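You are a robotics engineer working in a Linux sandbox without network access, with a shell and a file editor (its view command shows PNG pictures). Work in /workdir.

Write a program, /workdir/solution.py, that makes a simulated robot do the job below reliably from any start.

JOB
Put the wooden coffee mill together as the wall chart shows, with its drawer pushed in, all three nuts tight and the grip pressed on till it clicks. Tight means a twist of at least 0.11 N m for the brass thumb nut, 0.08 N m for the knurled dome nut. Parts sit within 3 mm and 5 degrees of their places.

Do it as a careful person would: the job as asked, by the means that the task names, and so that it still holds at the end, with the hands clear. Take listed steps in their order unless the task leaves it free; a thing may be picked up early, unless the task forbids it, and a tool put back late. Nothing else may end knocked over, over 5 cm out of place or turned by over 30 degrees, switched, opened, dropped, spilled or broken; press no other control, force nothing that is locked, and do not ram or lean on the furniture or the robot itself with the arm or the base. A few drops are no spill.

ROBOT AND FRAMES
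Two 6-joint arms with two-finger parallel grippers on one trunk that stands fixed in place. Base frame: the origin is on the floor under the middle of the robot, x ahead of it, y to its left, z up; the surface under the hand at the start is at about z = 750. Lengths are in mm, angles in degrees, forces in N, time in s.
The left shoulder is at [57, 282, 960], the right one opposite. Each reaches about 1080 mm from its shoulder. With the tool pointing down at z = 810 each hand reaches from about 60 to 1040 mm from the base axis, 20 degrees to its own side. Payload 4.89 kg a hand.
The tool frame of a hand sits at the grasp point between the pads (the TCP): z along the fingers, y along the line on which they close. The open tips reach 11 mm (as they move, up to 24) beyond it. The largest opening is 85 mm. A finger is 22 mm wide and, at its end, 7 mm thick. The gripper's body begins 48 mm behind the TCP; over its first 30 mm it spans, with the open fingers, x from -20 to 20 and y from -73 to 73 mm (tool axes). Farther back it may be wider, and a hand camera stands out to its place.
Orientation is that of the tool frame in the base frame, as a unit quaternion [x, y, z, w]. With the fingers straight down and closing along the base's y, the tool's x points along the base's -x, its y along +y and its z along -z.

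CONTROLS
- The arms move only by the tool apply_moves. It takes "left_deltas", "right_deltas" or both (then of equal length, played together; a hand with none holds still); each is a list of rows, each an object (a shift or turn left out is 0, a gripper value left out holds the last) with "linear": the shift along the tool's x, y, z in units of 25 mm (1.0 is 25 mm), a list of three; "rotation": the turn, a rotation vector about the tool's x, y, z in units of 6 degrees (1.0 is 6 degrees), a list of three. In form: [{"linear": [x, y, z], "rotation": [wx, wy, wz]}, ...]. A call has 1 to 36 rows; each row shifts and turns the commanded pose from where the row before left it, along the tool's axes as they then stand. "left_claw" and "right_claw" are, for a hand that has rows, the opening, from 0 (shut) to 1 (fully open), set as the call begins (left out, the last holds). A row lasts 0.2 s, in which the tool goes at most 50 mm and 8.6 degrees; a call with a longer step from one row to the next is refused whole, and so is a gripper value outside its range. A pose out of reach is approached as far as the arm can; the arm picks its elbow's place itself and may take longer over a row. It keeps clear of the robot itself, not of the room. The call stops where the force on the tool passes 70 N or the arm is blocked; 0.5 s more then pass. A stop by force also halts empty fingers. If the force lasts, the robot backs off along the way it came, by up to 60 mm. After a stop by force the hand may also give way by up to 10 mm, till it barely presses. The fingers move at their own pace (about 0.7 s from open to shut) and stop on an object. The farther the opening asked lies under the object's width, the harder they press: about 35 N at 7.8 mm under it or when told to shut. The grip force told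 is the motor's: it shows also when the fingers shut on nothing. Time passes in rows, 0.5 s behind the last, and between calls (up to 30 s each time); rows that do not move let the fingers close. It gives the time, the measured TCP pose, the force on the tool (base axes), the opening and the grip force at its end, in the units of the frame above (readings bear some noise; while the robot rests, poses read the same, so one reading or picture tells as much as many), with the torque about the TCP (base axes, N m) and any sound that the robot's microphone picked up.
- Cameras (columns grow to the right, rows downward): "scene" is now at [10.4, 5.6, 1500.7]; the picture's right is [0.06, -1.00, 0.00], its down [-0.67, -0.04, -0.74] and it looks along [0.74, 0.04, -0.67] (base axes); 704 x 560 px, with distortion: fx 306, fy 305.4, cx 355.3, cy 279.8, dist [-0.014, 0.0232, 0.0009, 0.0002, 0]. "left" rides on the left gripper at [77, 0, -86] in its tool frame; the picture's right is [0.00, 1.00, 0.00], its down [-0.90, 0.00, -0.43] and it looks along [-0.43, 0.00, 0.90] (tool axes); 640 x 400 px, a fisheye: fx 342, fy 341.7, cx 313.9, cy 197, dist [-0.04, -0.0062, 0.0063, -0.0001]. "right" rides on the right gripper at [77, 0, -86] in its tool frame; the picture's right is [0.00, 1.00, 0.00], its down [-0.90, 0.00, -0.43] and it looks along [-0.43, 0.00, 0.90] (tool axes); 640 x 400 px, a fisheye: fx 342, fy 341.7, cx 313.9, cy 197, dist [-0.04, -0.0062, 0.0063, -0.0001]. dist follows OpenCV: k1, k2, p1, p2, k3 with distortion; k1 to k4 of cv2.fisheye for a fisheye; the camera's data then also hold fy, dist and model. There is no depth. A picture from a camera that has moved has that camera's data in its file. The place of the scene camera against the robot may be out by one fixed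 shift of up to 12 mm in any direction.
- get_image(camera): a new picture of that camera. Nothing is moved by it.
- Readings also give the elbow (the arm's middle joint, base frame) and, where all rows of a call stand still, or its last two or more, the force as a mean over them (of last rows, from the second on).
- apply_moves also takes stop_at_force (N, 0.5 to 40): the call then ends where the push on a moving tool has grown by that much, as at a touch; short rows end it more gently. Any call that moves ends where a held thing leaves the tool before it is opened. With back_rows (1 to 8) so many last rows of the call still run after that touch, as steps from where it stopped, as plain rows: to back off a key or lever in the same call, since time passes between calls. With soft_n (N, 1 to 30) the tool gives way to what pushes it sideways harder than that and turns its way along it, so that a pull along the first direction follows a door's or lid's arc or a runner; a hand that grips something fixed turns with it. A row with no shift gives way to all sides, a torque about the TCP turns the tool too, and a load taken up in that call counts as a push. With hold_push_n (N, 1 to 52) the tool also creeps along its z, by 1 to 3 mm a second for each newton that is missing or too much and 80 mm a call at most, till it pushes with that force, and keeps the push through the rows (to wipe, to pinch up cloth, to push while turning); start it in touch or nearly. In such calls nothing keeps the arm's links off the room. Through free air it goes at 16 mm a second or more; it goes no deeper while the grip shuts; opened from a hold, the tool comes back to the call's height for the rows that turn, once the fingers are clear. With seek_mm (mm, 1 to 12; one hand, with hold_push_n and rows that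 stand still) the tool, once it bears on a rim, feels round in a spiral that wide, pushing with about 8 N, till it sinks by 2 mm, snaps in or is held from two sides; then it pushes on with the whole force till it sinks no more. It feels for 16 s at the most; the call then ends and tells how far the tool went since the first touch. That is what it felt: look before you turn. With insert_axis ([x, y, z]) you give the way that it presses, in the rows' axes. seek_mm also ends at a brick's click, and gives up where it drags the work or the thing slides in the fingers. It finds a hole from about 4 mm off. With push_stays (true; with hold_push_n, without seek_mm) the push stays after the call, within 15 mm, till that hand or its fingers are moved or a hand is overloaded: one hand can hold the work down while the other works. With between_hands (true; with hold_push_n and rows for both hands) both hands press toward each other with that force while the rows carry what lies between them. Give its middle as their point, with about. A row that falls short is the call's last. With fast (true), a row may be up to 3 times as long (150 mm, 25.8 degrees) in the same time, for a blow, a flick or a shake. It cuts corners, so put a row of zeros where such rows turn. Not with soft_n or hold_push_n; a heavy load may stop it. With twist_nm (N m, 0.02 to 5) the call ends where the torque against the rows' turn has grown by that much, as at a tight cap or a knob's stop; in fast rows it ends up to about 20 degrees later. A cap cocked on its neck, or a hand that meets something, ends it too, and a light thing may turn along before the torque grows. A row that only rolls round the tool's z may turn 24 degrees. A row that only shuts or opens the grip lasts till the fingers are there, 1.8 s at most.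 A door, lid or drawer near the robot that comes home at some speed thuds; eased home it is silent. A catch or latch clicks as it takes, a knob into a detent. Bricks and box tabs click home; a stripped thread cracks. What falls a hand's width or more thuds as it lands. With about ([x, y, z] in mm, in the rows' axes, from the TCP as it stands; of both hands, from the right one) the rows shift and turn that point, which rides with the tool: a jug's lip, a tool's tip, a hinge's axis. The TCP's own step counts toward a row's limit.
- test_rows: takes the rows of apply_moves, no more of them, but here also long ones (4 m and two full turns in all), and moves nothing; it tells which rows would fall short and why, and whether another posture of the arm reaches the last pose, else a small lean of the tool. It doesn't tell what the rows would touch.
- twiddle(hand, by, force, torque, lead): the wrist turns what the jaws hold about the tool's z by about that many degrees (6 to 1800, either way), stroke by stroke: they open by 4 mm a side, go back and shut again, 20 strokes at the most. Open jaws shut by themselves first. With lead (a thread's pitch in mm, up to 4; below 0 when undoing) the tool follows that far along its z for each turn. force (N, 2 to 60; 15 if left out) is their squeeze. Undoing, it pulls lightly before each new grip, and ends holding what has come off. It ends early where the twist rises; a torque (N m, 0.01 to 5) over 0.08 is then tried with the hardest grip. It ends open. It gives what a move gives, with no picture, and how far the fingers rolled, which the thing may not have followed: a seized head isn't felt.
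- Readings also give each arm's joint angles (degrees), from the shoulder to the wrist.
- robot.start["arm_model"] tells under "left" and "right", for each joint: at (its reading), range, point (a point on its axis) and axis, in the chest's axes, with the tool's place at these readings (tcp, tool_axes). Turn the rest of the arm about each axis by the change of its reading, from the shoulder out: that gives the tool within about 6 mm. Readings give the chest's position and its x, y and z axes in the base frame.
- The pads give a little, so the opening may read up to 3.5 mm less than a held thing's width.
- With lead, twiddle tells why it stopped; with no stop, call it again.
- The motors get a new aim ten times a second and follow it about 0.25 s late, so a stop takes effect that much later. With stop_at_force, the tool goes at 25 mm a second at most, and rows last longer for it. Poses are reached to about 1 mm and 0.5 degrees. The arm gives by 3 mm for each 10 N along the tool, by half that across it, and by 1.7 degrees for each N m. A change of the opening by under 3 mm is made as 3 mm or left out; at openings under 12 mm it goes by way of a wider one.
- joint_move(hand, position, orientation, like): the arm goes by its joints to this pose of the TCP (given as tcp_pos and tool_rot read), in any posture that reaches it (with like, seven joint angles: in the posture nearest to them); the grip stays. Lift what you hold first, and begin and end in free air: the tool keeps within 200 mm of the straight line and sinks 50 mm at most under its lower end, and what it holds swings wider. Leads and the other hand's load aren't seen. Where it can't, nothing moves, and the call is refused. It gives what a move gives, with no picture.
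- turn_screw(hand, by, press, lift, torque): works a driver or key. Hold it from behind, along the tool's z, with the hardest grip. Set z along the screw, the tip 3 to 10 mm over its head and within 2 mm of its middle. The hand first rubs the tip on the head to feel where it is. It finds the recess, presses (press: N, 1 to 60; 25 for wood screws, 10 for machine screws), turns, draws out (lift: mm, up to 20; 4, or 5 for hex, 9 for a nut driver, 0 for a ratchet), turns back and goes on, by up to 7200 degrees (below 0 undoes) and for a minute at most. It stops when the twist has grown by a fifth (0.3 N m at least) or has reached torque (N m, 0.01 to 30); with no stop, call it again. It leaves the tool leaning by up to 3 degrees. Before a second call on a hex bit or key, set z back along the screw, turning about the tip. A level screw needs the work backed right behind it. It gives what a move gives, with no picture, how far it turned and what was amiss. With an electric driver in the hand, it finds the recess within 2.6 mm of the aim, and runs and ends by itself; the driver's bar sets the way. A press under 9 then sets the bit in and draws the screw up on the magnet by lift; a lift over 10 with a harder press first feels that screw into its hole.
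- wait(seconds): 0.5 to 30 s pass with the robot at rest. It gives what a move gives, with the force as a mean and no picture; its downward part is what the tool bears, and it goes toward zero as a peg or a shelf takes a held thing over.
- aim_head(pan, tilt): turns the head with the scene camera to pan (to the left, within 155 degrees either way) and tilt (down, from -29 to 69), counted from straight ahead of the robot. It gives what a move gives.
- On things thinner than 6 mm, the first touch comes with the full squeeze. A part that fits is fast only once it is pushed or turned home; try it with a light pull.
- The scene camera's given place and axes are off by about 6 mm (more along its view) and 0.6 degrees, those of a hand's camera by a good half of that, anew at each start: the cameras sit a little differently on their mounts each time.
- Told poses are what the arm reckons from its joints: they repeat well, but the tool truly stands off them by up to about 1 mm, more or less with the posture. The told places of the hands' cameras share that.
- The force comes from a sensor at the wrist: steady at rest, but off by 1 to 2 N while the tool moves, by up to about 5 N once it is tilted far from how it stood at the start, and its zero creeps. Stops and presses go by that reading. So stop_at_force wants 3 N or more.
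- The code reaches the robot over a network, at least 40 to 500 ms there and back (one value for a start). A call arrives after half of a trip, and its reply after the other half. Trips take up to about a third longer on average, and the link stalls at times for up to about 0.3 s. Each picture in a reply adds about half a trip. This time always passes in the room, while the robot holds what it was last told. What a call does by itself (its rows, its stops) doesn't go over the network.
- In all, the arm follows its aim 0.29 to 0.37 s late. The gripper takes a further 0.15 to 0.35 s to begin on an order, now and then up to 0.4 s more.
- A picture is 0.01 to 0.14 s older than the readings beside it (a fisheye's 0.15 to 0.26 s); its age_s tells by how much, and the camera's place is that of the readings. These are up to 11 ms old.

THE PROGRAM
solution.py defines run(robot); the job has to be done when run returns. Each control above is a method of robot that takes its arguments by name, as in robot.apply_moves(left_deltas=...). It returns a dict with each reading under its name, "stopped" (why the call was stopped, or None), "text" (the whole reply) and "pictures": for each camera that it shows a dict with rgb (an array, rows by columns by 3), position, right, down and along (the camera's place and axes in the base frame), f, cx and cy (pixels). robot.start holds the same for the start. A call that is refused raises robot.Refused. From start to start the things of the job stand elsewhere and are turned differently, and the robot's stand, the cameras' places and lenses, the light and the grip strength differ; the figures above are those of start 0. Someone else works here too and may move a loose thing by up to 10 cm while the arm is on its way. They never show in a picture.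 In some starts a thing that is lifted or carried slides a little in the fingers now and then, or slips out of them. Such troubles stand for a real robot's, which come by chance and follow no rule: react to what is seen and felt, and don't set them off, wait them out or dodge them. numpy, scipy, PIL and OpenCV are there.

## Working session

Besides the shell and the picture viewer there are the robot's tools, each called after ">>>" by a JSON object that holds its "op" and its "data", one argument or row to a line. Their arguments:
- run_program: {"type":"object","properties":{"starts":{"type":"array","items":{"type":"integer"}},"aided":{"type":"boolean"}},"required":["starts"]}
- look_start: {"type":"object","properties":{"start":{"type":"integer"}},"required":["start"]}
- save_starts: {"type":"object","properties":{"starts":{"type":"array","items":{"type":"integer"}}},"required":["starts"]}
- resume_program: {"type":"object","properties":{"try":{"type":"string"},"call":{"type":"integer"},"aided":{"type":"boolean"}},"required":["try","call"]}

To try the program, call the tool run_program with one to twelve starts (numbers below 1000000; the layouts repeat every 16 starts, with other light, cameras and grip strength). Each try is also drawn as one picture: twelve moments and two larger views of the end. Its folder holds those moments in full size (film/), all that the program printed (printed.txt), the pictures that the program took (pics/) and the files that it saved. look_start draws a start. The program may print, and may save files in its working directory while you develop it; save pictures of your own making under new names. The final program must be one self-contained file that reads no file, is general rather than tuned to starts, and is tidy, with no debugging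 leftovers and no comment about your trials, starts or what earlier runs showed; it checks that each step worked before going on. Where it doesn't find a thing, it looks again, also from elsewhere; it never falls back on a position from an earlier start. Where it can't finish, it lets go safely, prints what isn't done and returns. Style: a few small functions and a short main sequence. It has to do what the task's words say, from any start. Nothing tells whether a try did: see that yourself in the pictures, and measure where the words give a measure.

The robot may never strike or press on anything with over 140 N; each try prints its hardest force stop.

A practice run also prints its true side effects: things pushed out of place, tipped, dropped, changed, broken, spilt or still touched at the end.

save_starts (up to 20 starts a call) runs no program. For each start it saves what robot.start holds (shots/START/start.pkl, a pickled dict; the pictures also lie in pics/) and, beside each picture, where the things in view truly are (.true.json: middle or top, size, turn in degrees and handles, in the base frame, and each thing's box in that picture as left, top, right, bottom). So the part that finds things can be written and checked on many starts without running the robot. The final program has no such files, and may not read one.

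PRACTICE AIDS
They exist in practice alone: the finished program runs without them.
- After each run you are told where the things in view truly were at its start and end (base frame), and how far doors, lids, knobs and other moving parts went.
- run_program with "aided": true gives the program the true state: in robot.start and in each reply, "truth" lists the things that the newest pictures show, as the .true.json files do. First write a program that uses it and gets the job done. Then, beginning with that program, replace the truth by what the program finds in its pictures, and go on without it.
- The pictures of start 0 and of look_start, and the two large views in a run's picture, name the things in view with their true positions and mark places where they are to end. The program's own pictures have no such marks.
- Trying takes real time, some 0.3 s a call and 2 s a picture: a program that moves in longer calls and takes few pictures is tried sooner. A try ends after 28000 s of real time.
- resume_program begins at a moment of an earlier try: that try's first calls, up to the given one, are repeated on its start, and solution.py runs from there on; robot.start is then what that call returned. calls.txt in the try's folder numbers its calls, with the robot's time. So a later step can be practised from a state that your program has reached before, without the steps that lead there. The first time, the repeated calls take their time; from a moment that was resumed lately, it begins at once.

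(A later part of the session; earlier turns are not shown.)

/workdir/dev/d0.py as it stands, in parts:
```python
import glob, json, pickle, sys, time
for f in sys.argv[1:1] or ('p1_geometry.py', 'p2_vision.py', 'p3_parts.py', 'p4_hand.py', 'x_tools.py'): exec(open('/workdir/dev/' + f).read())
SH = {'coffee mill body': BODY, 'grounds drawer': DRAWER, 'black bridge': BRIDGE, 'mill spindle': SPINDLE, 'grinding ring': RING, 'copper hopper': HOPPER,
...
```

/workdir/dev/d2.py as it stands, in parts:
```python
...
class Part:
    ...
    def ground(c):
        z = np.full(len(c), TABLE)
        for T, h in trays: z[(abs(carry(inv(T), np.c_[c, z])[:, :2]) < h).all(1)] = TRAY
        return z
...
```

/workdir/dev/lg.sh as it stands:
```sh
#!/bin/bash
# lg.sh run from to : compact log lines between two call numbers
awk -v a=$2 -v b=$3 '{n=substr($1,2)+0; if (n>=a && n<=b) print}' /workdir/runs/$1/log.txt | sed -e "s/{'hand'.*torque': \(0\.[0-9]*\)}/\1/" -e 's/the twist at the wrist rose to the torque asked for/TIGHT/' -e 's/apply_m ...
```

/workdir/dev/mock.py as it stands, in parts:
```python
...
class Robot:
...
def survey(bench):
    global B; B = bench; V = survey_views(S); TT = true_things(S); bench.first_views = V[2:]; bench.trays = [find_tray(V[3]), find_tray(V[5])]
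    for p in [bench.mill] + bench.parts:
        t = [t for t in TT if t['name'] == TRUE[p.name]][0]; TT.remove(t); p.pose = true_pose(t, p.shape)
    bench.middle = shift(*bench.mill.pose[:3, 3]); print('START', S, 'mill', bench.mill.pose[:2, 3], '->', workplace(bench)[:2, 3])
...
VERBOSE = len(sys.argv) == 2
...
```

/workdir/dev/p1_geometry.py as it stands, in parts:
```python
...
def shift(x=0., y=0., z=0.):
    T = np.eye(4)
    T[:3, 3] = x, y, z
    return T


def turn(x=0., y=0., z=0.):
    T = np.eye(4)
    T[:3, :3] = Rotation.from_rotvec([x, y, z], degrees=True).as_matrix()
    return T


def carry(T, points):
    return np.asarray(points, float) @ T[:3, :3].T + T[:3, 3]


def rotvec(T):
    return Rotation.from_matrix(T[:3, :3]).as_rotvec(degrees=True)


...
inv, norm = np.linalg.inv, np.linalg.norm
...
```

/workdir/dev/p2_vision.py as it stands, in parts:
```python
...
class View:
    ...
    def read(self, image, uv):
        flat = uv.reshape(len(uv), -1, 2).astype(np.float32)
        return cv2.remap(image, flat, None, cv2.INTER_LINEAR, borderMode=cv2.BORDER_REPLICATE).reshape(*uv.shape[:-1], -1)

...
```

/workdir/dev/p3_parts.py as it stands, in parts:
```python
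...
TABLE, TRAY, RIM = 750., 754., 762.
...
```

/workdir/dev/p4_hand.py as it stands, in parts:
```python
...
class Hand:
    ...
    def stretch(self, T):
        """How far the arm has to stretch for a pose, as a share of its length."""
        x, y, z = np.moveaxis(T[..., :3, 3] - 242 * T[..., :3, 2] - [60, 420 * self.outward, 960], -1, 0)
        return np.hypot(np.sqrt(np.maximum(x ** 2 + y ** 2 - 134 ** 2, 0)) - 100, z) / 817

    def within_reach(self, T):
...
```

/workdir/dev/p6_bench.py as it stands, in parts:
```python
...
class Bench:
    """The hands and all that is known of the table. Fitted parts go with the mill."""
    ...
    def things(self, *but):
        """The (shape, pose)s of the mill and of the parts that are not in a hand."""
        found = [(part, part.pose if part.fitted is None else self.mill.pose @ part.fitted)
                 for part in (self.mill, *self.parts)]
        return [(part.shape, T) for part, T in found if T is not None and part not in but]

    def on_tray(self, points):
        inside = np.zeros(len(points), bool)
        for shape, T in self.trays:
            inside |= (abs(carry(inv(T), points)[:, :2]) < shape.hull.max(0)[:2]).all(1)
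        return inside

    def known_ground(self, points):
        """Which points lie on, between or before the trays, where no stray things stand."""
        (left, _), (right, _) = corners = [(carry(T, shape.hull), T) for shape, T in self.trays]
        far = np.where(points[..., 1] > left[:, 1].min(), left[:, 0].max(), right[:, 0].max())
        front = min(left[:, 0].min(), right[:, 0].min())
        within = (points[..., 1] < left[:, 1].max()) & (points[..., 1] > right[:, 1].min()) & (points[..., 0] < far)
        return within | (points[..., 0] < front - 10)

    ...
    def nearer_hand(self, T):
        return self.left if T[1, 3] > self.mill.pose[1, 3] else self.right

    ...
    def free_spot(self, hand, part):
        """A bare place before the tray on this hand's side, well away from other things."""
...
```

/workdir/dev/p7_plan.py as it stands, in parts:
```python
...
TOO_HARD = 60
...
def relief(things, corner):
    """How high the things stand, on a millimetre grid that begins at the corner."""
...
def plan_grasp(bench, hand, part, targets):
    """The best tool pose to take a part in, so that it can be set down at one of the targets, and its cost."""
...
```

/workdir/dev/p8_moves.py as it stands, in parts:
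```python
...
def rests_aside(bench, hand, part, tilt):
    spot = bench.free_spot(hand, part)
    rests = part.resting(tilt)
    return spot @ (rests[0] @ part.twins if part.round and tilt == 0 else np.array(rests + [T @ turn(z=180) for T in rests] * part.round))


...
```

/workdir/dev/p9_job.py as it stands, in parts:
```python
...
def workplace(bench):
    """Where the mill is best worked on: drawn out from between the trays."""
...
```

```bash
cd /workdir; grep -n "STEP" runs/021_start55/log.txt | tail -2; n=$(grep "STEP.*wheel" runs/021_start55/log.txt | head -1 | cut -d' ' -f1 | tr -d '#'); dev/lg.sh 021_start55 $n 600 420 | head -20; echo; dev/lg.sh 021_start59 0 600 200 | grep -v " mill \| load " | tail -32
```

```text
141:#265 t745 STEP stack spacer wall 1213
155:#287 t780 STEP stack setting wheel wall 1271
#287 t780 mill True 0.78 moved [ 0.5 -0.1] [686. -30.7 750. ][ 0. 0. -0.6] ERR [0. 0.3 1. ] (true z750.0 yaw -90.0 tilt 0)
#287 t780 seated spacer True True 0.80 [-0.3 -0.3 0.7][-0.4 0.3 0. ] ERR [ 0.1 0.3 -0. ] (true z884.0 yaw 45.0 tilt 0)
#287 t780 STEP stack setting wheel wall 1271
#287 t780 plan setting wheel right 22.2 [ 723. -159. 780.] y0 t45 tips [4. 0. 8.9]
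#290 t786 find setting wheel True need 0.25 [0.57, 0.5, 0.0] [ 735.7 -157.1 754. ][0. 0. 0.] ERR [0.7 0.9 0.4] (true z754.0 yaw 9.0 tilt 0)
#290 t786 plan setting wheel right 23.0 [ 748. -154. 780.] y15 t-45 tips [-3.8 -1. 8.9]
#292 t792 {'right_claw': 0.4517647058823529} [ 732.1 -159.3 959.3] F [ 1.6 -0.7 1.1] | right hand out of reach, approached as far as the arm can: row 13 (row 13: joint 3 at its end (1 is at the shoulder); short by 2.0 mm and 7.0 degrees)
#293 t793 {} [ 737.2 -157.1 888. ] F [ 0.7 -1. 0.5] | right hand out of reach, approached as far as the arm can: row 3 (row 3: joint 3 at its end (1 is at the shoulder); short by 20.0 mm and 1.0 degrees)
#293 t793 MISHAP the right hand did not get to its place | last fit 0.69
#295 t795 {} [ 735.8 -157.9 899.2] F [ 1. -0.4 1.1] | right hand out of reach, approached as far as the arm can: row 1 (row 1: joint 3 at its end (1 is at the shoulder); short by 13.0 mm and 0.0 degrees)
#295 t795 MISHAP the right hand did not get to its place | last fit 0.69
#297 t798 {} [ 734.2 -158.6 909. ] F [ 0.9 -1.2 0.2] | right hand out of reach, approached as far as the arm can: row 1 (row 1: joint 3 at its end (1 is at the shoulder); short by 21.0 mm and 0.0 degrees)
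#297 t798 MISHAP the right hand did not get to its place | last fit 0.69
#299 t800 {} [ 732.7 -158.6 918.9] F [ 1.8 -1.5 0.8] | right hand out of reach, approached as far as the arm can: row 1 (row 1: joint 3 at its end (1 is at the shoulder); short by 17.0 mm and 0.0 degrees)
#299 t800 MISHAP the right hand did not get to its place | last fit 0.69
#300 t801 {} [ 731.6 -159.6 928.7] F [ 1.4 -1.1 0.5] | right hand out of reach, approached as far as the arm can: row 1 (row 1: joint 3 at its end (1 is at the shoulder); short by 11.0 mm and 0.0 degrees)
#300 t801 MISHAP the right hand did not get to its place | last fit 0.69
#301 t802 {} [ 729.3 -160.5 938.6] F [ 1.3 -0.4 -0.1] | right hand out of reach, approached as far as the arm can: row 1 (row 1: joint 3 at its end (1 is at the shoulder); short by 22.0 mm and 0.0 degrees)
#301 t802 MISHAP the right hand did not get to its place | last fit 0.69
#301 t802 MISHAP giving up on the setting wheel | last fit 0.69

#25 t47 find setting wheel True need 0.4 [0.54, 0.54, 0.54, 0.54] [654.1 -89.9 754. ][0. 0. 0.] ERR [-0.8 1.1 0.4] (true z754.0 yaw 100.0 tilt 0)
#25 t47 find spindle False need 0.4 [0.36, 0.36, 0.23, 0.18] [ 726.6 -214.4 754. ][0. 0. 0.] ERR [-0.3 0.6 0.5] (true z754.0 yaw -90.0 tilt 0)
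#25 t47 find dome nut True need 0.4 [0.53, 0.52, 0.52, 0.52] [ 651.2 -153.7 754. ][0. 0. 0.] ERR [-0.8 1.3 0. ] (true z754.0 yaw -135.0 tilt 0)
#25 t47 find spindle True need 0.25 [0.36, 0.29, 0.28, 0.26] [ 726.6 -214.3 754. ][0. 0. 0.] ERR [-0.3 0.7 0.5] (true z754.0 yaw -90.0 tilt 0)
#25 t47 plan grip right 2.0 [545. -89. 780.] y75 t2 tips [ 6.8 -0. 22. ]
#29 t82 find grip True need 0.25 [0.75, 0.67, 0.61, 0.55] [550.9 -67.1 763.3][ 83. 63. -78.9] ERR [ -7.5 -12. -0.6] (true z750.0 yaw -107.0 tilt 91)
#29 t82 plan grip right 1.8 [545. -89. 779.] y74 t3 tips [ 6.8 -0. 22.1]
#32 t88 MISHAP the fingers did not get the grip | last fit 0.43
#36 t94 find grip True need 0.4 [0.52, 0.49, 0.49, 0.29] [589.4 18. 763.4][ 78.2 64.5 -76.6] ERR [-1.7 -0.2 0.1] (true z746.0 yaw -12.0 tilt 90)
#36 t94 plan grip right 37.3 [581. -26. 773.] y-101 t-66 tips [-0.7 0. 23.5]
#39 t101 find grip True need 0.25 [0.64, 0.57, 0.55, 0.5] [591.4 19.2 763.3][ 81.2 65.7 -75.9] ERR [-0.1 1.1 -0.9] (true z746.0 yaw -12.0 tilt 90)
#39 t101 plan grip right inf
#39 t101 plan grip right inf
#39 t101 MISHAP there is no way to take the grip | last fit 0.67
#43 t108 find grip True need 0.4 [0.63, 0.62, 0.61, 0.61] [591.1 18.6 763. ][ 76.7 63.5 -77.4] ERR [0. 0.4 0.1] (true z746.0 yaw -12.0 tilt 90)
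#43 t108 plan grip right inf
#43 t108 plan grip right inf
#43 t108 MISHAP there is no way to take the grip | last fit 0.76
#45 t110 find grip True need 0.4 [0.61, 0.6, 0.58, 0.4] [590.6 18.5 762. ][ 76.5 61.8 -80.4] ERR [-1.1 0.4 -0.4] (true z746.0 yaw -12.0 tilt 90)
#45 t110 plan grip right inf
#45 t110 plan grip right inf
#45 t110 MISHAP there is no way to take the grip | last fit 0.49
#47 t112 find grip True need 0.4 [0.61, 0.58, 0.58, 0.42] [590.1 18.6 762.7][ 77.1 62.2 -78.8] ERR [-1.3 0.4 0.1] (true z746.0 yaw -12.0 tilt 90)
#47 t112 plan grip right inf
#47 t112 plan grip right inf
#47 t112 MISHAP there is no way to take the grip | last fit 0.52
#49 t114 find grip True need 0.4 [0.56, 0.56, 0.55, 0.41] [590.3 18.3 761.8][ 76.1 62. -79.6] ERR [-1.1 0.1 -0.6] (true z746.0 yaw -12.0 tilt 90)
#49 t114 plan grip right inf
#49 t114 plan grip right inf
#49 t114 MISHAP there is no way to take the grip | last fit 0.49
#49 t114 MISHAP giving up on the grip | last fit 0.49
#53 t122 END wall 243
```

```bash
cd /workdir; python3 - <<'E'
import pickle,glob,numpy as np
f=sorted(glob.glob('shots/*/start.pkl'))[0]
s=pickle.load(open(f,'rb'))
import pprint
pprint.pprint(s['arm_model'],width=200,compact=True)
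print([k for k in s])
E
cat dev/mock.py
```

```text
{'left': {'at': [1.29, 3.49, 0.0, 95.04, 98.54, 89.96, 1.28],
          'axis': [[0.0, 0.0, -1.0], [0.0225, 0.9997, 0.0], [0.0, 0.0, 0.0], [0.0225, 0.9997, 0.0], [-0.0225, -0.9997, 0.0], [0.9997, -0.0225, 0.0003], [-0.0003, 0.0007, 1.0]],
          'point': [[60.0, 420.0, 0.0], [56.9, 282.0, 0.0], [56.9, 282.0, 0.0], [85.7, 412.4, 424.2], [473.3, 403.7, 366.1], [470.4, 276.7, 366.1], [570.4, 274.4, 266.1]],
          'range': [[-170.0, 170.0], [-95.0, 112.0], [0.0, 0.0], [2.0, 164.0], [-66.0, 273.0], [-170.0, 170.0], [-175.0, 175.0]],
          'slides': [False, False, False, False, False, False, False],
          'tcp': [570.5, 274.3, 124.1],
          'tool_axes': [[-1.0, 0.0, -0.0003], [0.0, 1.0, -0.0007], [0.0003, -0.0007, -1.0]]},
 'right': {'at': [9.42, 6.02, 0.0, 92.18, 98.21, 90.0, 9.45],
           'axis': [[0.0, 0.0, 1.0], [-0.1636, 0.9865, 0.0], [0.0, 0.0, 0.0], [-0.1636, 0.9865, 0.0], [0.1636, -0.9865, 0.0], [-0.9865, -0.1636, -0.0003], [0.0003, 0.0, -1.0]],
           'point': [[60.0, -420.0, 0.0], [37.4, -283.9, 0.0], [37.4, -283.9, 0.0], [102.8, -405.8, 422.7], [485.6, -342.3, 366.8], [464.8, -217.0, 366.8], [563.5, -200.7, 266.8]],
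           'range': [[-170.0, 170.0], [-95.0, 112.0], [0.0, 0.0], [2.0, 164.0], [-66.0, 273.0], [-170.0, 170.0], [-175.0, 175.0]],
           'slides': [False, False, False, False, False, False, False],
           'tcp': [563.5, -200.7, 124.7],
           'tool_axes': [[-1.0, 0.0005, -0.0003], [0.0005, 1.0, 0.0], [0.0003, 0.0, -1.0]]}}
['stopped', 'text', 't', 'left_tcp_pos', 'left_tool_rot', 'left_force', 'left_ft_torque', 'left_finger_gap', 'left_gripper_force', 'left_joint angles', 'left_elbow', 'right_tcp_pos', 'right_tool_rot', 'right_force', 'right_ft_torque', 'right_finger_gap', 'right_gripper_force', 'right_joint angles', 'right_elbow', 'chest position', 'chest axes', 'head pan, tilt', 'pictures', 'arm_model']
import glob, json, sys, time, types
for f in sorted(glob.glob('/workdir/dev/p[1-9]*.py')) + ['/workdir/dev/x_tools.py']: exec(compile(open(f).read(), f, 'exec'))
def true_things(s):
    T = {}
    for c in ('scene', 'left', 'right'):
        for t in json.load(open(f'/workdir/shots/{s % 16}/pics/000_{c}.true.json'))['things']: T[(t['name'], tuple(t['centre']))] = t
    return list(T.values())
def true_pose(t, s):
    n, c = t['name'], t['centre']
    if n == 'wooden crank grip' and t['tilt'] > 20: return shift(*c) @ turn(z=t['yaw']) @ turn(y=t['tilt']) @ shift(z=-16.5)
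    return shift(c[0], c[1], t['foot_top_z'][0]) @ turn(z=t['yaw'] + (90 if n in ('coffee mill body', 'grounds drawer') else 0)) @ shift(-s.middle[0], -s.middle[1], 0)
def survey_views(s):
    d = pickle.load(open(glob.glob('/workdir/runs/01[78]_start%d/survey.pkl' % (s % 16 + 16))[0], 'rb'))
    return [View(q['picture'], q['pose'] @ q['mount'], q['white'], [(mirrored(finger_boxes(q['gap'])), q['pose'])]) for q in d]
class Robot:
    Refused = KeyError
    def __init__(s, n):
        s.start = pickle.load(open(f'/workdir/shots/{n % 16}/start.pkl', 'rb')); s.r = dict(s.start); s.r['text'] = ''; s.t = 0
    def apply_moves(s, **k):
        side = 'left' if 'left_deltas' in k else 'right'; h = getattr(B, side); T = h.aim
        for row in k[side + '_deltas']:
            T = T @ shift(*np.array(row.get('linear', [0, 0, 0])) * 25) @ turn(*np.array(row['rotation']) * 6); s.t += .2
            if h.stretch(T) > 1: print('      !! stretch', h.stretch(T), H(T))
        s.t += .8
        s.r[side + '_tcp_pos'], s.r[side + '_tool_rot'] = T[:3, 3], Rotation.from_matrix(T[:3, :3]).as_quat()
        if side + '_claw' in k: s.r[side + '_finger_gap'] = k[side + '_claw'] * 85 or s.width
        s.r['text'] = 'heard: snap' if 'hold_push_n' in k else ''
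        return dict(s.r)
    def twiddle(s, **k): return dict(s.r, text='torque asked')
def wrapf(name, before=None, after=None):
    f = globals()[name]
    def g(*a, **k):
        before and before(*a, **k); r = f(*a, **k); after and after(r, *a, **k); return r
    globals()[name] = g
Hand.look = lambda s: None
Bench.check_mill = lambda *a: True
on_seat = lambda b, h, p: setattr(p, 'fitted', p.seat) or True
check_nut = lambda *a: None
Bench.find = lambda *a, **k: True
check_load = lambda *a: True
best_shift = lambda shape, T, *a: (T, 1 - abs(heading(T[:3, 0]) + 90) / 1000)
fit = lambda shape, T, *a, **k: (B.mill.pose @ B.parts[0].seat if shape is DRAWER else T, 1)
def survey(bench):
    global B; B = bench; V = survey_views(S); TT = true_things(S); bench.first_views = V[2:]; bench.trays = [find_tray(V[3]), find_tray(V[5])]
    for p in [bench.mill] + bench.parts:
        t = [t for t in TT if t['name'] == TRUE[p.name]][0]; TT.remove(t); p.pose = true_pose(t, p.shape)
    bench.middle = shift(*bench.mill.pose[:3, 3]); print('START', S, 'mill', bench.mill.pose[:2, 3], '->', workplace(bench)[:2, 3])
seen = set()
def planned(r, bench, hand, part, targets):
    R.width = part.width; key = (part.name, tuple(part.pose[:2, 3].round()))
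    if key not in seen and (r[1] > 9 or VERBOSE):
        print('   %-16s' % part.name, hand.side, 'cost %.1f' % r[1], r[0] is not None and H(r[0]), 'tips', r[0] is not None and carry(inv(part.pose) @ r[0], [0, 0, fingertip(part.width)]), 'rel', (part.pose - bench.middle)[:2, 3].round())
    seen.add(key)
wrapf('plan_grasp', after=planned)
wrapf('lower', before=lambda hand, goal, force: VERBOSE and print('        put', H(goal)))
wrapf('put_aside', after=lambda r, bench, hand, tilt: print('   aside', tilt, H(hand.aim), (hand.aim - bench.middle)[:2, 3].round()))
wrapf('draw_mill_out', before=lambda *a: setattr(R, 'width', 40))
wrapf('screw_dome_nut_on'); _f = Hand.fingers
def fingers(s, gap):
    if gap == 0 and abs(s.aim[2, 2]) < .3: R.width = 71
    _f(s, gap)
Hand.fingers = fingers
VERBOSE = len(sys.argv) == 2
for S in map(int, sys.argv[1:]):
    R = Robot(S); t0 = time.time(); seen.clear(); run(R); print('   sim %.0f cpu %.0f' % (R.t, time.time() - t0))
```

```bash
cd /workdir; dev/lg.sh 021_start48 343 380 260 | head -14; echo; grep -h -A1 "load .*thumb nut" runs/02[01]_start*/log.txt | grep -v " mill " | grep -c . ; for r in runs/02[01]_start*; do awk '/STEP/{s=$4" "$5" "$6} /load/{e=$0} /lower/{ if (s ~ /thumb/) {match(e,/ERR \[[^]]*\]/); print substr(e,RSTART,RLENGTH), $0}}' $r/log.txt | cut -c1-140; done; sed -n 1,12p runs/021_start48/calls.txt | cut -c1-200
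```

```text
#343 t849 mill True 0.55 moved [-0.2 -2. ] [683.2 118.1 750. ][ 0. 0. -0.5] ERR [ 1.2 -0.9 1. ] (true z750.0 yaw -90.0 tilt 0)
#346 t855 twiddle 0.14 [682.5 118.3 946.9] F [ 0.6 0.1 -0.4] | fingers rolled: 0.0 / strokes: 0 / stopped: the jaws are shut, and hold nothing
#349 t858 twiddle 0.14 [683. 118.5 946.9] F [0.5 0.3 0.2] | fingers rolled: 0.0 / strokes: 0 / stopped: the jaws are shut, and hold nothing
#352 t862 twiddle 0.14 [682.8 118.1 946.9] F [ 0.2 0.3 -0.1] | fingers rolled: 0.0 / strokes: 0 / stopped: the jaws are shut, and hold nothing
#355 t866 twiddle 0.14 [682.8 118.4 946.9] F [0.5 0.3 0.1] | fingers rolled: 0.0 / strokes: 0 / stopped: the jaws are shut, and hold nothing
#358 t870 twiddle 0.14 [682.7 118.1 946.9] F [ 0.7 0.3 -0.4] | fingers rolled: 0.0 / strokes: 0 / stopped: the jaws are shut, and hold nothing
#365 t881 touch dome nut -7.4
#366 t882 MISHAP the dome nut has come off | last fit 0.55
#371 t889 mill True 0.77 moved [-0.1 -0.4] [683. 117.7 750. ][ 0. 0. -0.2] ERR [ 1. -1.3 1. ] (true z750.0 yaw -90.0 tilt 0)
#371 t889 seated dome nut True True 0.53 [-0.5 -1.2 -0.5][-0.6 0.7 -0. ] ERR [-15. -6.3 63. ] (true z846.0 yaw 20.0 tilt 33)
#373 t892 mill True 0.85 moved [0.6 1.5] [683.6 119.2 750. ][0. 0. 0.] ERR [1.6 0.2 1. ] (true z750.0 yaw -90.0 tilt 0)

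62
ERR [-1.4  0.5  1.1] #197 t438   lower True [686. 119. 910.] y-45 t4 off [-1.5  1.4  7.2] F [0.  0.1 0.5]
ERR [-1.3 -0.1  0.2] #235 t662   lower True [684.  22. 916.] y-46 t0 off [ 1.6 -0.2  5.8] F [ 0.  -0.6  0.8]
ERR [ 0.1  0.1 -0. ] #206 t364   lower True [691. -28. 916.] y-45 t1 off [0.2 0.4 6.1] F [-0.2  0.3  0.8]
ERR [0.4 0.4 0. ] #242 t555   lower True [ 692. -124.  911.] y-44 t-0 off [-0.1 -0.   6.2] F [ 0.9  0.5 -1.4]
ERR [ 0.  -0.7 -0.5] #204 t364   lower True [731.  68. 916.] y-44 t0 off [0.1 0.6 6.2] F [ 0.4  0.7 -0.4]
ERR [ 0.3 -0.4 -0.5] #240 t555   lower True [734. -30. 911.] y-43 t1 off [ 0.4 -0.   5.8] F [ 0.1  0.7 -0.1]
ERR [ 0.  -1.   0.2] #189 t358   lower True [743. 113. 911.] y-45 t0 off [-0.2  1.6  6.5] F [0.6 0.  0.8]
ERR [ 1.  -1.3 -1.2] #225 t564   lower True [744.  17. 912.] y-44 t1 off [-0.1 -0.6  4.9] F [0.4 0.  0.7]
ERR [ 0.9 -1.  -0.6] #168 t305   lower True [681. 168. 912.] y-44 t0 off [0.2 0.7 5.1] F [ 1.2 -0.3  0.8]
ERR [-0.3 -0.6 -0.2] #209 t485   lower True [682.  71. 911.] y-45 t1 off [ 0.4 -0.8  5.4] F [ 0.4 -0.2  1.1]
ERR [-0.7  1.   1.2] #190 t343   lower True [685.  19. 915.] y-45 t4 off [-1.1  1.2  7.1] F [ 0.5 -0.4  0.8]
ERR [ 0.1 -0.6 -0.8] #221 t512   lower True [689. -83. 912.] y-45 t0 off [-0.  -0.4  5.4] F [0.3 0.1 0.3]
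ERR [ 0.1 -0.8 -0.3] #164 t366   lower True [682. 118. 917.] y-45 t0 off [0.4 0.2 5.9] F [0.5 0.  1.3]
ERR [-0.2 -1.1 -1. ] #197 t550   lower True [680.  21. 912.] y-45 t0 off [ 1.6 -0.1  5.3] F [ 0.4 -0.8  1.2]
1 0.7 s get_image
2 0.9 s get_image
3 2.4 s apply_moves
4 3.2 s apply_moves
5 5.4 s apply_moves
6 5.5 s get_image
7 25.4 s apply_moves
8 28.3 s apply_moves
9 30.0 s apply_moves
10 30.0 s get_image
11 31.0 s apply_moves
12 32.4 s apply_moves
```

```bash
cd /workdir/dev; mkdir -p old/v2; cp p*.py x_*.py old/v2/
python3 - <<'E'
import re
def sub(f, a, b, n=1):
    s=open(f).read(); assert s.count(a)>=1, (f,a); open(f,'w').write(s.replace(a,b) if n==0 else s.replace(a,b,n))
sub('p4_hand.py', """        return np.hypot(np.sqrt(np.maximum(x ** 2 + y ** 2 - 134 ** 2, 0)) - 100, z) / 817
""", """        out = np.sqrt(np.maximum(x ** 2 + y ** 2 - 134 ** 2, 0))
        bearing = np.arctan2(y, x) + self.outward * np.arctan2(134, out)
        pitch = np.arctan2(T[..., 0, 2] * np.cos(bearing) + T[..., 1, 2] * np.sin(bearing), -T[..., 2, 2])
        return np.hypot(out - 100 * np.cos(pitch), z - 100 * np.sin(pitch)) / 817
""")
E
cd /tmp; (python3 /workdir/dev/mock.py 0 1 2 3 4 5 6 7 > m1.txt 2>&1 &  python3 /workdir/dev/mock.py 8 9 10 11 12 13 14 15 > m2.txt 2>&1; wait); cat m1.txt m2.txt | grep -v "put together" | cut -c1-150
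```

```text
START 0 mill [790. 120.] -> [681.9 120.2]
   grinding ring    right cost 15.8 [ 893. -117.  788.] y45 t25 tips [-0.2  0.2 15.8] rel [ 109. -231.]
   grip             right cost 24.2 [ 726. -129.  790.] y118 t31 tips [-2.3 -0.  16.5] rel [ -78. -223.]
      !! stretch 1.0009111058824915 [675.  64. 983.] y91 t-37
      !! stretch 1.0003160144053824 [676.  63. 984.] y85 t-32
   sim 449 cpu 14
START 1 mill [840. -30.] -> [731.4 -30.6]
   aside 0 [649. 210. 808.] y-43 t-0 [-191.  240.]
   aside 90 [ 649. -270.  811.] y40 t0 [-191. -240.]
   grinding ring    right cost 15.8 [ 943. -267.  788.] y45 t25 tips [-0.2  0.2 15.8] rel [ 109. -231.]
   spacer           right cost 16.8 [ 774. -266.  780.] y0 t0 tips [1.3 5.8 1.6] rel [ -72. -236.]
   sim 495 cpu 16
START 2 mill [790.  70.] -> [682.4  69.8]
   grinding ring    right cost 15.8 [ 893. -167.  788.] y45 t25 tips [-0.2  0.2 15.8] rel [ 109. -231.]
   spacer           right cost 11.7 [ 773. -163.  782.] y45 t-25 tips [-0.   0.2  6.4] rel [ -24. -240.]
   dome nut         right cost 10.4 [729. -55. 784.] y-15 t-25 tips [-0.5  0.5  7.7] rel [ -72. -122.]
      !! stretch 1.0005839943099195 [709.  -3. 969.] y37 t-25
   sim 451 cpu 14
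START 3 mill [790.  70.] -> [681.   69.6]
   aside 90 [ 597. -171.  808.] y40 t45 [-193. -241.]
   grinding ring    right cost 15.8 [ 893. -167.  788.] y45 t25 tips [-0.2  0.2 15.8] rel [ 109. -231.]
   grip             right cost 9.8 [ 611. -160.  783.] y40 t-30 tips [ 0.8 -0.  14.7] rel [-200. -247.]
   sim 474 cpu 14
START 4 mill [790. -30.] -> [682.6 -29.6]
   grinding ring    right cost 15.8 [ 893. -267.  788.] y45 t25 tips [-0.2  0.2 15.8] rel [ 109. -231.]
   sim 445 cpu 17
START 5 mill [790. -30.] -> [679.8 -30.7]
   grinding ring    right cost 15.8 [ 893. -267.  788.] y45 t25 tips [-0.2  0.2 15.8] rel [ 109. -231.]
   sim 449 cpu 15
START 6 mill [790. -80.] -> [681.4 -75.2]
   aside 0 [ 601. -312.  808.] y43 t-0 [-189. -232.]
   grinding ring    right cost 15.8 [ 895. -309.  788.] y45 t25 tips [-0.2  0.2 15.8] rel [ 111. -223.]
   grip             right cost inf [ 724. -259.  790.] y116 t-1 tips [ 0.8 -0.  22. ] rel [ -56. -199.]
   aside 90 [ 609. -305.  815.] y40 t0 [-181. -225.]
   grip             right cost 9.3 [ 619. -296.  776.] y40 t-45 tips [ 4.  -0.  18.1] rel [-198. -239.]
   sim 490 cpu 17
START 7 mill [787. -30.] -> [681.8 -29.8]
   grinding ring    right cost 15.8 [ 905. -267.  788.] y45 t25 tips [-0.2  0.2 15.8] rel [ 124. -231.]
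   setting wheel    right cost 22.1 [ 722. -158.  780.] y0 t45 tips [ 3.9 -0.6  8.9] rel [ -52. -128.]
   grip             right cost 21.4 [ 749. -227.  783.] y119 t46 tips [ 0.6 -0.  21.5] rel [ -57. -164.]
   sim 451 cpu 12
START 8 mill [854.  16.] -> [731.   19.6]
   aside 0 [649. 261. 808.] y-46 t0 [-205.  245.]
   grinding ring    right cost 15.8 [ 943. -217.  788.] y45 t25 tips [-0.2  0.2 15.8] rel [  95. -227.]
   grip             right cost inf [ 775. -186.  790.] y108 t-1 tips [ 0.8  0.  22.1] rel [ -72. -224.]
   aside 90 [ 658. -214.  815.] y40 t0 [-196. -230.]
   sim 490 cpu 13
START 9 mill [740. 120.] -> [621.6 119.1]
   aside 90 [ 551. -120.  811.] y40 t0 [-189. -240.]
   grinding ring    right cost 15.8 [ 843. -117.  788.] y45 t25 tips [-0.2  0.2 15.8] rel [ 109. -231.]
   sim 474 cpu 16
START 10 mill [740. 120.] -> [631.  120.3]
   grinding ring    right cost 15.8 [ 843. -117.  788.] y45 t25 tips [-0.2  0.2 15.8] rel [ 109. -231.]
   grip             right cost inf [626. -96. 786.] y82 t-1 tips [ 0.8  0.  16.1] rel [-116. -232.]
   aside 90 [ 554. -116.  811.] y40 t0 [-186. -236.]
   sim 467 cpu 16
START 11 mill [690.  20.] -> [575.5  16.4]
   aside 90 [ 498. -221.  811.] y40 t0 [-192. -241.]
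   grinding ring    right cost 15.8 [ 793. -217.  788.] y45 t25 tips [-0.2  0.2 15.8] rel [ 109. -231.]
   spacer           right cost 10.0 [ 630. -221.  780.] y90 t0 tips [-0.   0.   1.6] rel [ -60. -241.]
   sim 472 cpu 16
START 12 mill [845.  75.] -> [730.4  68.9]
   aside 90 [ 650. -171.  811.] y40 t0 [-195. -246.]
   grinding ring    right cost 15.8 [ 943. -167.  788.] y45 t25 tips [-0.2  0.2 15.8] rel [ 104. -236.]
   spacer           right cost 18.4 [ 767. -185.  787.] y90 t0 tips [ 0.  -0.   8.8] rel [ -78. -260.]
   sim 472 cpu 12
START 13 mill [790.  70.] -> [680.8  70. ]
   grinding ring    right cost 15.8 [ 893. -167.  788.] y45 t25 tips [-0.2  0.2 15.8] rel [ 109. -231.]
   spacer           right cost 18.4 [715. -39. 787.] y90 t0 tips [-0.  -0.   8.8] rel [ -75. -109.]
   sim 453 cpu 14
START 14 mill [790. -37.] -> [682.  -30.9]
   grinding ring    right cost 15.8 [ 893. -267.  788.] y45 t25 tips [-0.2  0.2 15.8] rel [ 109. -224.]
   sim 453 cpu 15
START 15 mill [842. -72.] -> [721.5 -81. ]
   grinding ring    right cost 15.8 [ 943. -317.  788.] y45 t25 tips [-0.2  0.2 15.8] rel [ 107. -239.]
   grip             right cost 21.1 [ 792. -317.  786.] y41 t-31 tips [ 1.7 -0.  21.1] rel [ -75. -267.]
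   sim 451 cpu 12
```

```bash
cd /workdir; ls runs/021_start55 | grep -i wheel; cat dev/off.py; cat dev/mont.py
```

```text
o290_find_setting_wheel.jpg
"""Offline helpers: rebuild views of a run."""
import glob, json, sys, time, re
for f in sorted(glob.glob('/workdir/dev/p[1-9]*.py')) + ['/workdir/dev/x_tools.py']: exec(compile(open(f).read(), f, 'exec'))
_s = pickle.load(open('/workdir/shots/0/start.pkl', 'rb'))
def campose(p):
    T = shift(*p['position']); T[:3, :3] = Rotation.from_matrix(np.column_stack([p[k] for k in ('right', 'down', 'along')])).as_matrix(); return T
_T = shift(*_s['left_tcp_pos']); _T[:3, :3] = Rotation.from_quat(_s['left_tool_rot']).as_matrix()
NOMINAL = inv(_T) @ campose(_s['pictures']['left'])
def picture(run, n, side=None):
    f = glob.glob('/workdir/runs/%s/pics/%03d_%s.png' % (run, n, side or '[lr]*'))[0]
    p = json.load(open(f[:-4] + '.json')); p['rgb'] = cv2.imread(f)[..., ::-1].copy(); p['side'] = f.split('_')[-1][:-4]; return p
HANDS = {}
def hand_of(run, side):
    if (run, side) not in HANDS:
        h = Hand.__new__(Hand); p = picture(run, 0, side); h.pose = campose(p) @ inv(NOMINAL); h.calibrate(p); h.side, h.outward, h.load = side, 1 if side == 'left' else -1, None; HANDS[run, side] = h
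    return HANDS[run, side]
def view_of(run, n, gap=85):
    p = picture(run, n); h = hand_of(run, p['side']); h.pose = campose(p) @ inv(NOMINAL)
    v = View(p, h.pose @ h.mount, h.white, [(mirrored(finger_boxes(gap)), h.pose)]); v.tool = h.pose; return v
def numbers(run): return sorted({int(os.path.basename(f)[:3]) for f in glob.glob('/workdir/runs/%s/pics/*_[lr]*.png' % run)} - {0})
def pic(run, call):
    """The picture number of a get_image call."""
    calls = [int(l.split()[0]) for l in open('/workdir/runs/%s/calls.txt' % run) if 'get_image' in l]
    return numbers(run)[calls.index(call)]
import cv2,sys,numpy as np
def mont(fs,out,cols=2,scale=1.5,flip=True,crop=None,label=True):
    ims=[]
    for f in fs:
        im=cv2.imread(f) if isinstance(f,str) else f
        if flip: im=im[::-1,::-1].copy()
        if crop: im=im[crop[1]:crop[3],crop[0]:crop[2]]
        im=cv2.resize(im,None,fx=scale,fy=scale,interpolation=cv2.INTER_CUBIC)
        if label and isinstance(f,str): cv2.putText(im,f.split('/')[-1][:-4],(5,18),0,0.6,(0,255,255),2)
        ims.append(im)
    h=max(i.shape[0] for i in ims); w=max(i.shape[1] for i in ims)
    ims=[cv2.copyMakeBorder(i,0,h-i.shape[0],0,w-i.shape[1],0) for i in ims]
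    while len(ims)%cols: ims.append(np.zeros_like(ims[0]))
    cv2.imwrite(out,np.vstack([np.hstack(ims[i:i+cols]) for i in range(0,len(ims),cols)]))
```

View /workdir/runs/021_start55/o290_find_setting_wheel.jpg

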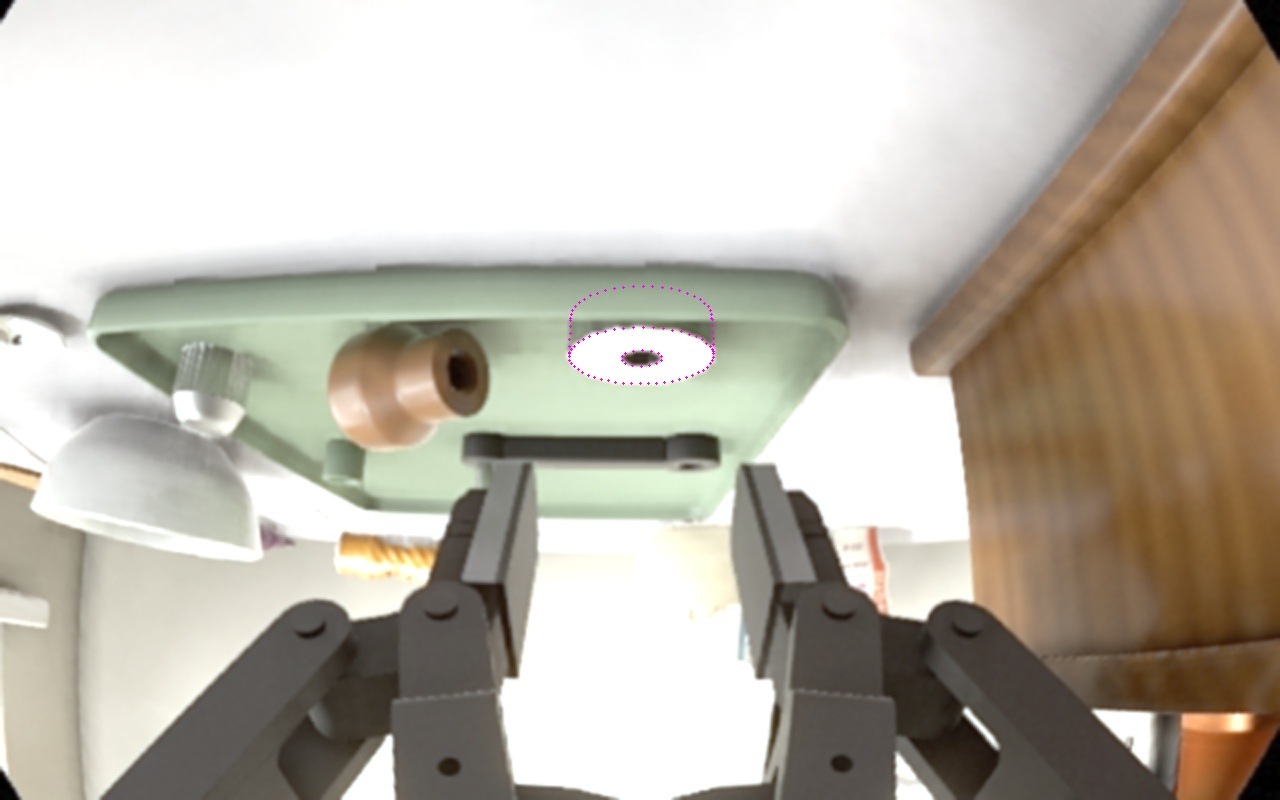

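```bash
cd /workdir/dev; cat > mc.py <<'E'
import sys
src = open('/workdir/dev/mock.py').read().split('VERBOSE = len')[0]
exec(src); VERBOSE = False
globals()['plan_grasp'] = plan_grasp.__closure__[[c.cell_contents.__name__ if callable(c.cell_contents) else '' for c in plan_grasp.__closure__].index('plan_grasp')].cell_contents
rng = np.random.default_rng(int(sys.argv[1])); bad = tot = 0
for S in map(int, sys.argv[3:]):
    R = Robot(S); bench = Bench(R); survey(bench); poses = [p.pose for p in bench.parts]; m0 = bench.mill.pose; place = workplace(bench)
    for k, part in enumerate(bench.parts):
        if part.name not in sys.argv[2].split(','): continue
        for trial in range(4):
            for j, (p, T) in enumerate(zip(bench.parts, poses)):
                p.pose, p.fitted = T, None
            bench.mill.pose = place
            bench.parts[-1].seat = shift(0, -68, 163.7)
            for p in bench.parts[:k]: p.fitted = p.seat
            if k == 11: bench.parts[9].fitted = shift(z=155) @ turn(z=-90)
            for p in bench.parts[k:]:
                x, y, z = carry(inv(place), carry(p.pose, p.shape.middle))
                if x > -250 and abs(y) < 125 and not bench.on_tray(p.pose[None, :3, 3])[0]:
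                    p.pose = shift(*(bench.free_spot(bench.nearer_hand(p.pose), p)[:2, 3] - carry(p.pose, p.shape.middle)[:2])) @ p.pose
            T0 = part.pose; corner = T0[:2, 3] - 350
            h = cv2.dilate(relief(bench.things(part), corner), np.ones((21, 21))); ground = relief(bench.trays, corner)
            for _ in range(300):
                a, r = rng.uniform(0, 6.28), rng.uniform(50, 100); T = shift(r * np.cos(a), r * np.sin(a)) @ T0
                under = relief([(part.shape, T)], corner) > TABLE
                if h[under].max() <= TABLE and np.ptp(ground[under]) == 0 and bench.known_ground(T[None, :3, 3])[0]: break
            else: continue
            was = TRAY if bench.on_tray(T0[None, :3, 3])[0] else TABLE
            part.pose = shift(z=ground[under].max() - was) @ T
            hand = bench.nearer_hand(part.pose)
            targets = [place @ shift(-106, 0, 12)] if k == 0 else place @ shift(z=part.proud) @ part.seat @ part.twins
            c = plan_grasp(bench, hand, part, targets)[1]; c2 = None
            if c > TOO_HARD: c2 = min(plan_grasp(bench, hand, part, rests_aside(bench, hand, part, t))[1] for t in (0, 90))
            tot += 1
            if c > TOO_HARD and c2 > TOO_HARD: bad += 1; print('  BAD', S, part.name, carry(inv(place), carry(part.pose, part.shape.middle)).round(), rotvec(part.pose).round())
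print('bad', bad, 'of', tot)
E
cd /tmp; P="drawer,spindle,grinding ring,hopper,bridge,left thumb nut,spacer,setting wheel,crank,dome nut,grip"; (python3 /workdir/dev/mc.py 1 "$P" 0 1 2 3 4 5 6 7 > m1.txt 2>&1 &  python3 /workdir/dev/mc.py 2 "$P" 8 9 10 11 12 13 14 15 > m2.txt 2>&1; wait); cat m1.txt m2.txt | grep -v START | cut -c1-150
```

```text
  BAD 0 bridge [176.  63.  11.] [0. 0. 0.]
  BAD 0 setting wheel [ 99. -26.   4.] [ 0.  0. 59.]
  BAD 1 bridge [146.  34.  11.] [0. 0. 0.]
  BAD 1 bridge [152.  49.  11.] [0. 0. 0.]
  BAD 1 bridge [167.  74.  11.] [0. 0. 0.]
  BAD 1 bridge [178.  64.  11.] [0. 0. 0.]
  BAD 3 bridge [176.  67.  11.] [0. 0. 0.]
  BAD 4 bridge [196.  74.  11.] [0. 0. 0.]
  BAD 4 bridge [156.  62.  11.] [0. 0. 0.]
  BAD 5 bridge [150.  67.  11.] [0. 0. 0.]
  BAD 6 bridge [152.  67.  11.] [0. 0. 0.]
  BAD 7 bridge [193.  72.  11.] [0. 0. 0.]
bad 12 of 313
  BAD 8 bridge [157.  74.  11.] [0. 0. 0.]
  BAD 8 setting wheel [   3. -101.    4.] [  0.   0. -90.]
  BAD 9 bridge [163.  65.  11.] [ 0.  0. -1.]
  BAD 10 bridge [190.  66.  11.] [0. 0. 0.]
  BAD 10 spacer [ 14. -87.   6.] [  0.   0. 154.]
  BAD 11 bridge [193.  62.  11.] [ 0.  0. -2.]
  BAD 11 bridge [145.  70.  11.] [ 0.  0. -2.]
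  BAD 12 bridge [163.  68.  11.] [0. 0. 0.]
  BAD 13 bridge [160.  64.  11.] [0. 0. 0.]
  BAD 13 bridge [149.  73.  11.] [0. 0. 0.]
  BAD 13 setting wheel [   4. -110.    4.] [  0.   0. -90.]
  BAD 14 bridge [134.  63.  11.] [0. 0. 0.]
  BAD 15 bridge [165.  54.  11.] [0. 0. 0.]
  BAD 15 bridge [138.  55.  11.] [0. 0. 0.]
  BAD 15 bridge [135.  48.  11.] [0. 0. 0.]
  BAD 15 setting wheel [ 15. -97.   4.] [  0.   0. -90.]
  BAD 15 crank [  51. -150.   15.] [  0.   0. -90.]
bad 17 of 313
```

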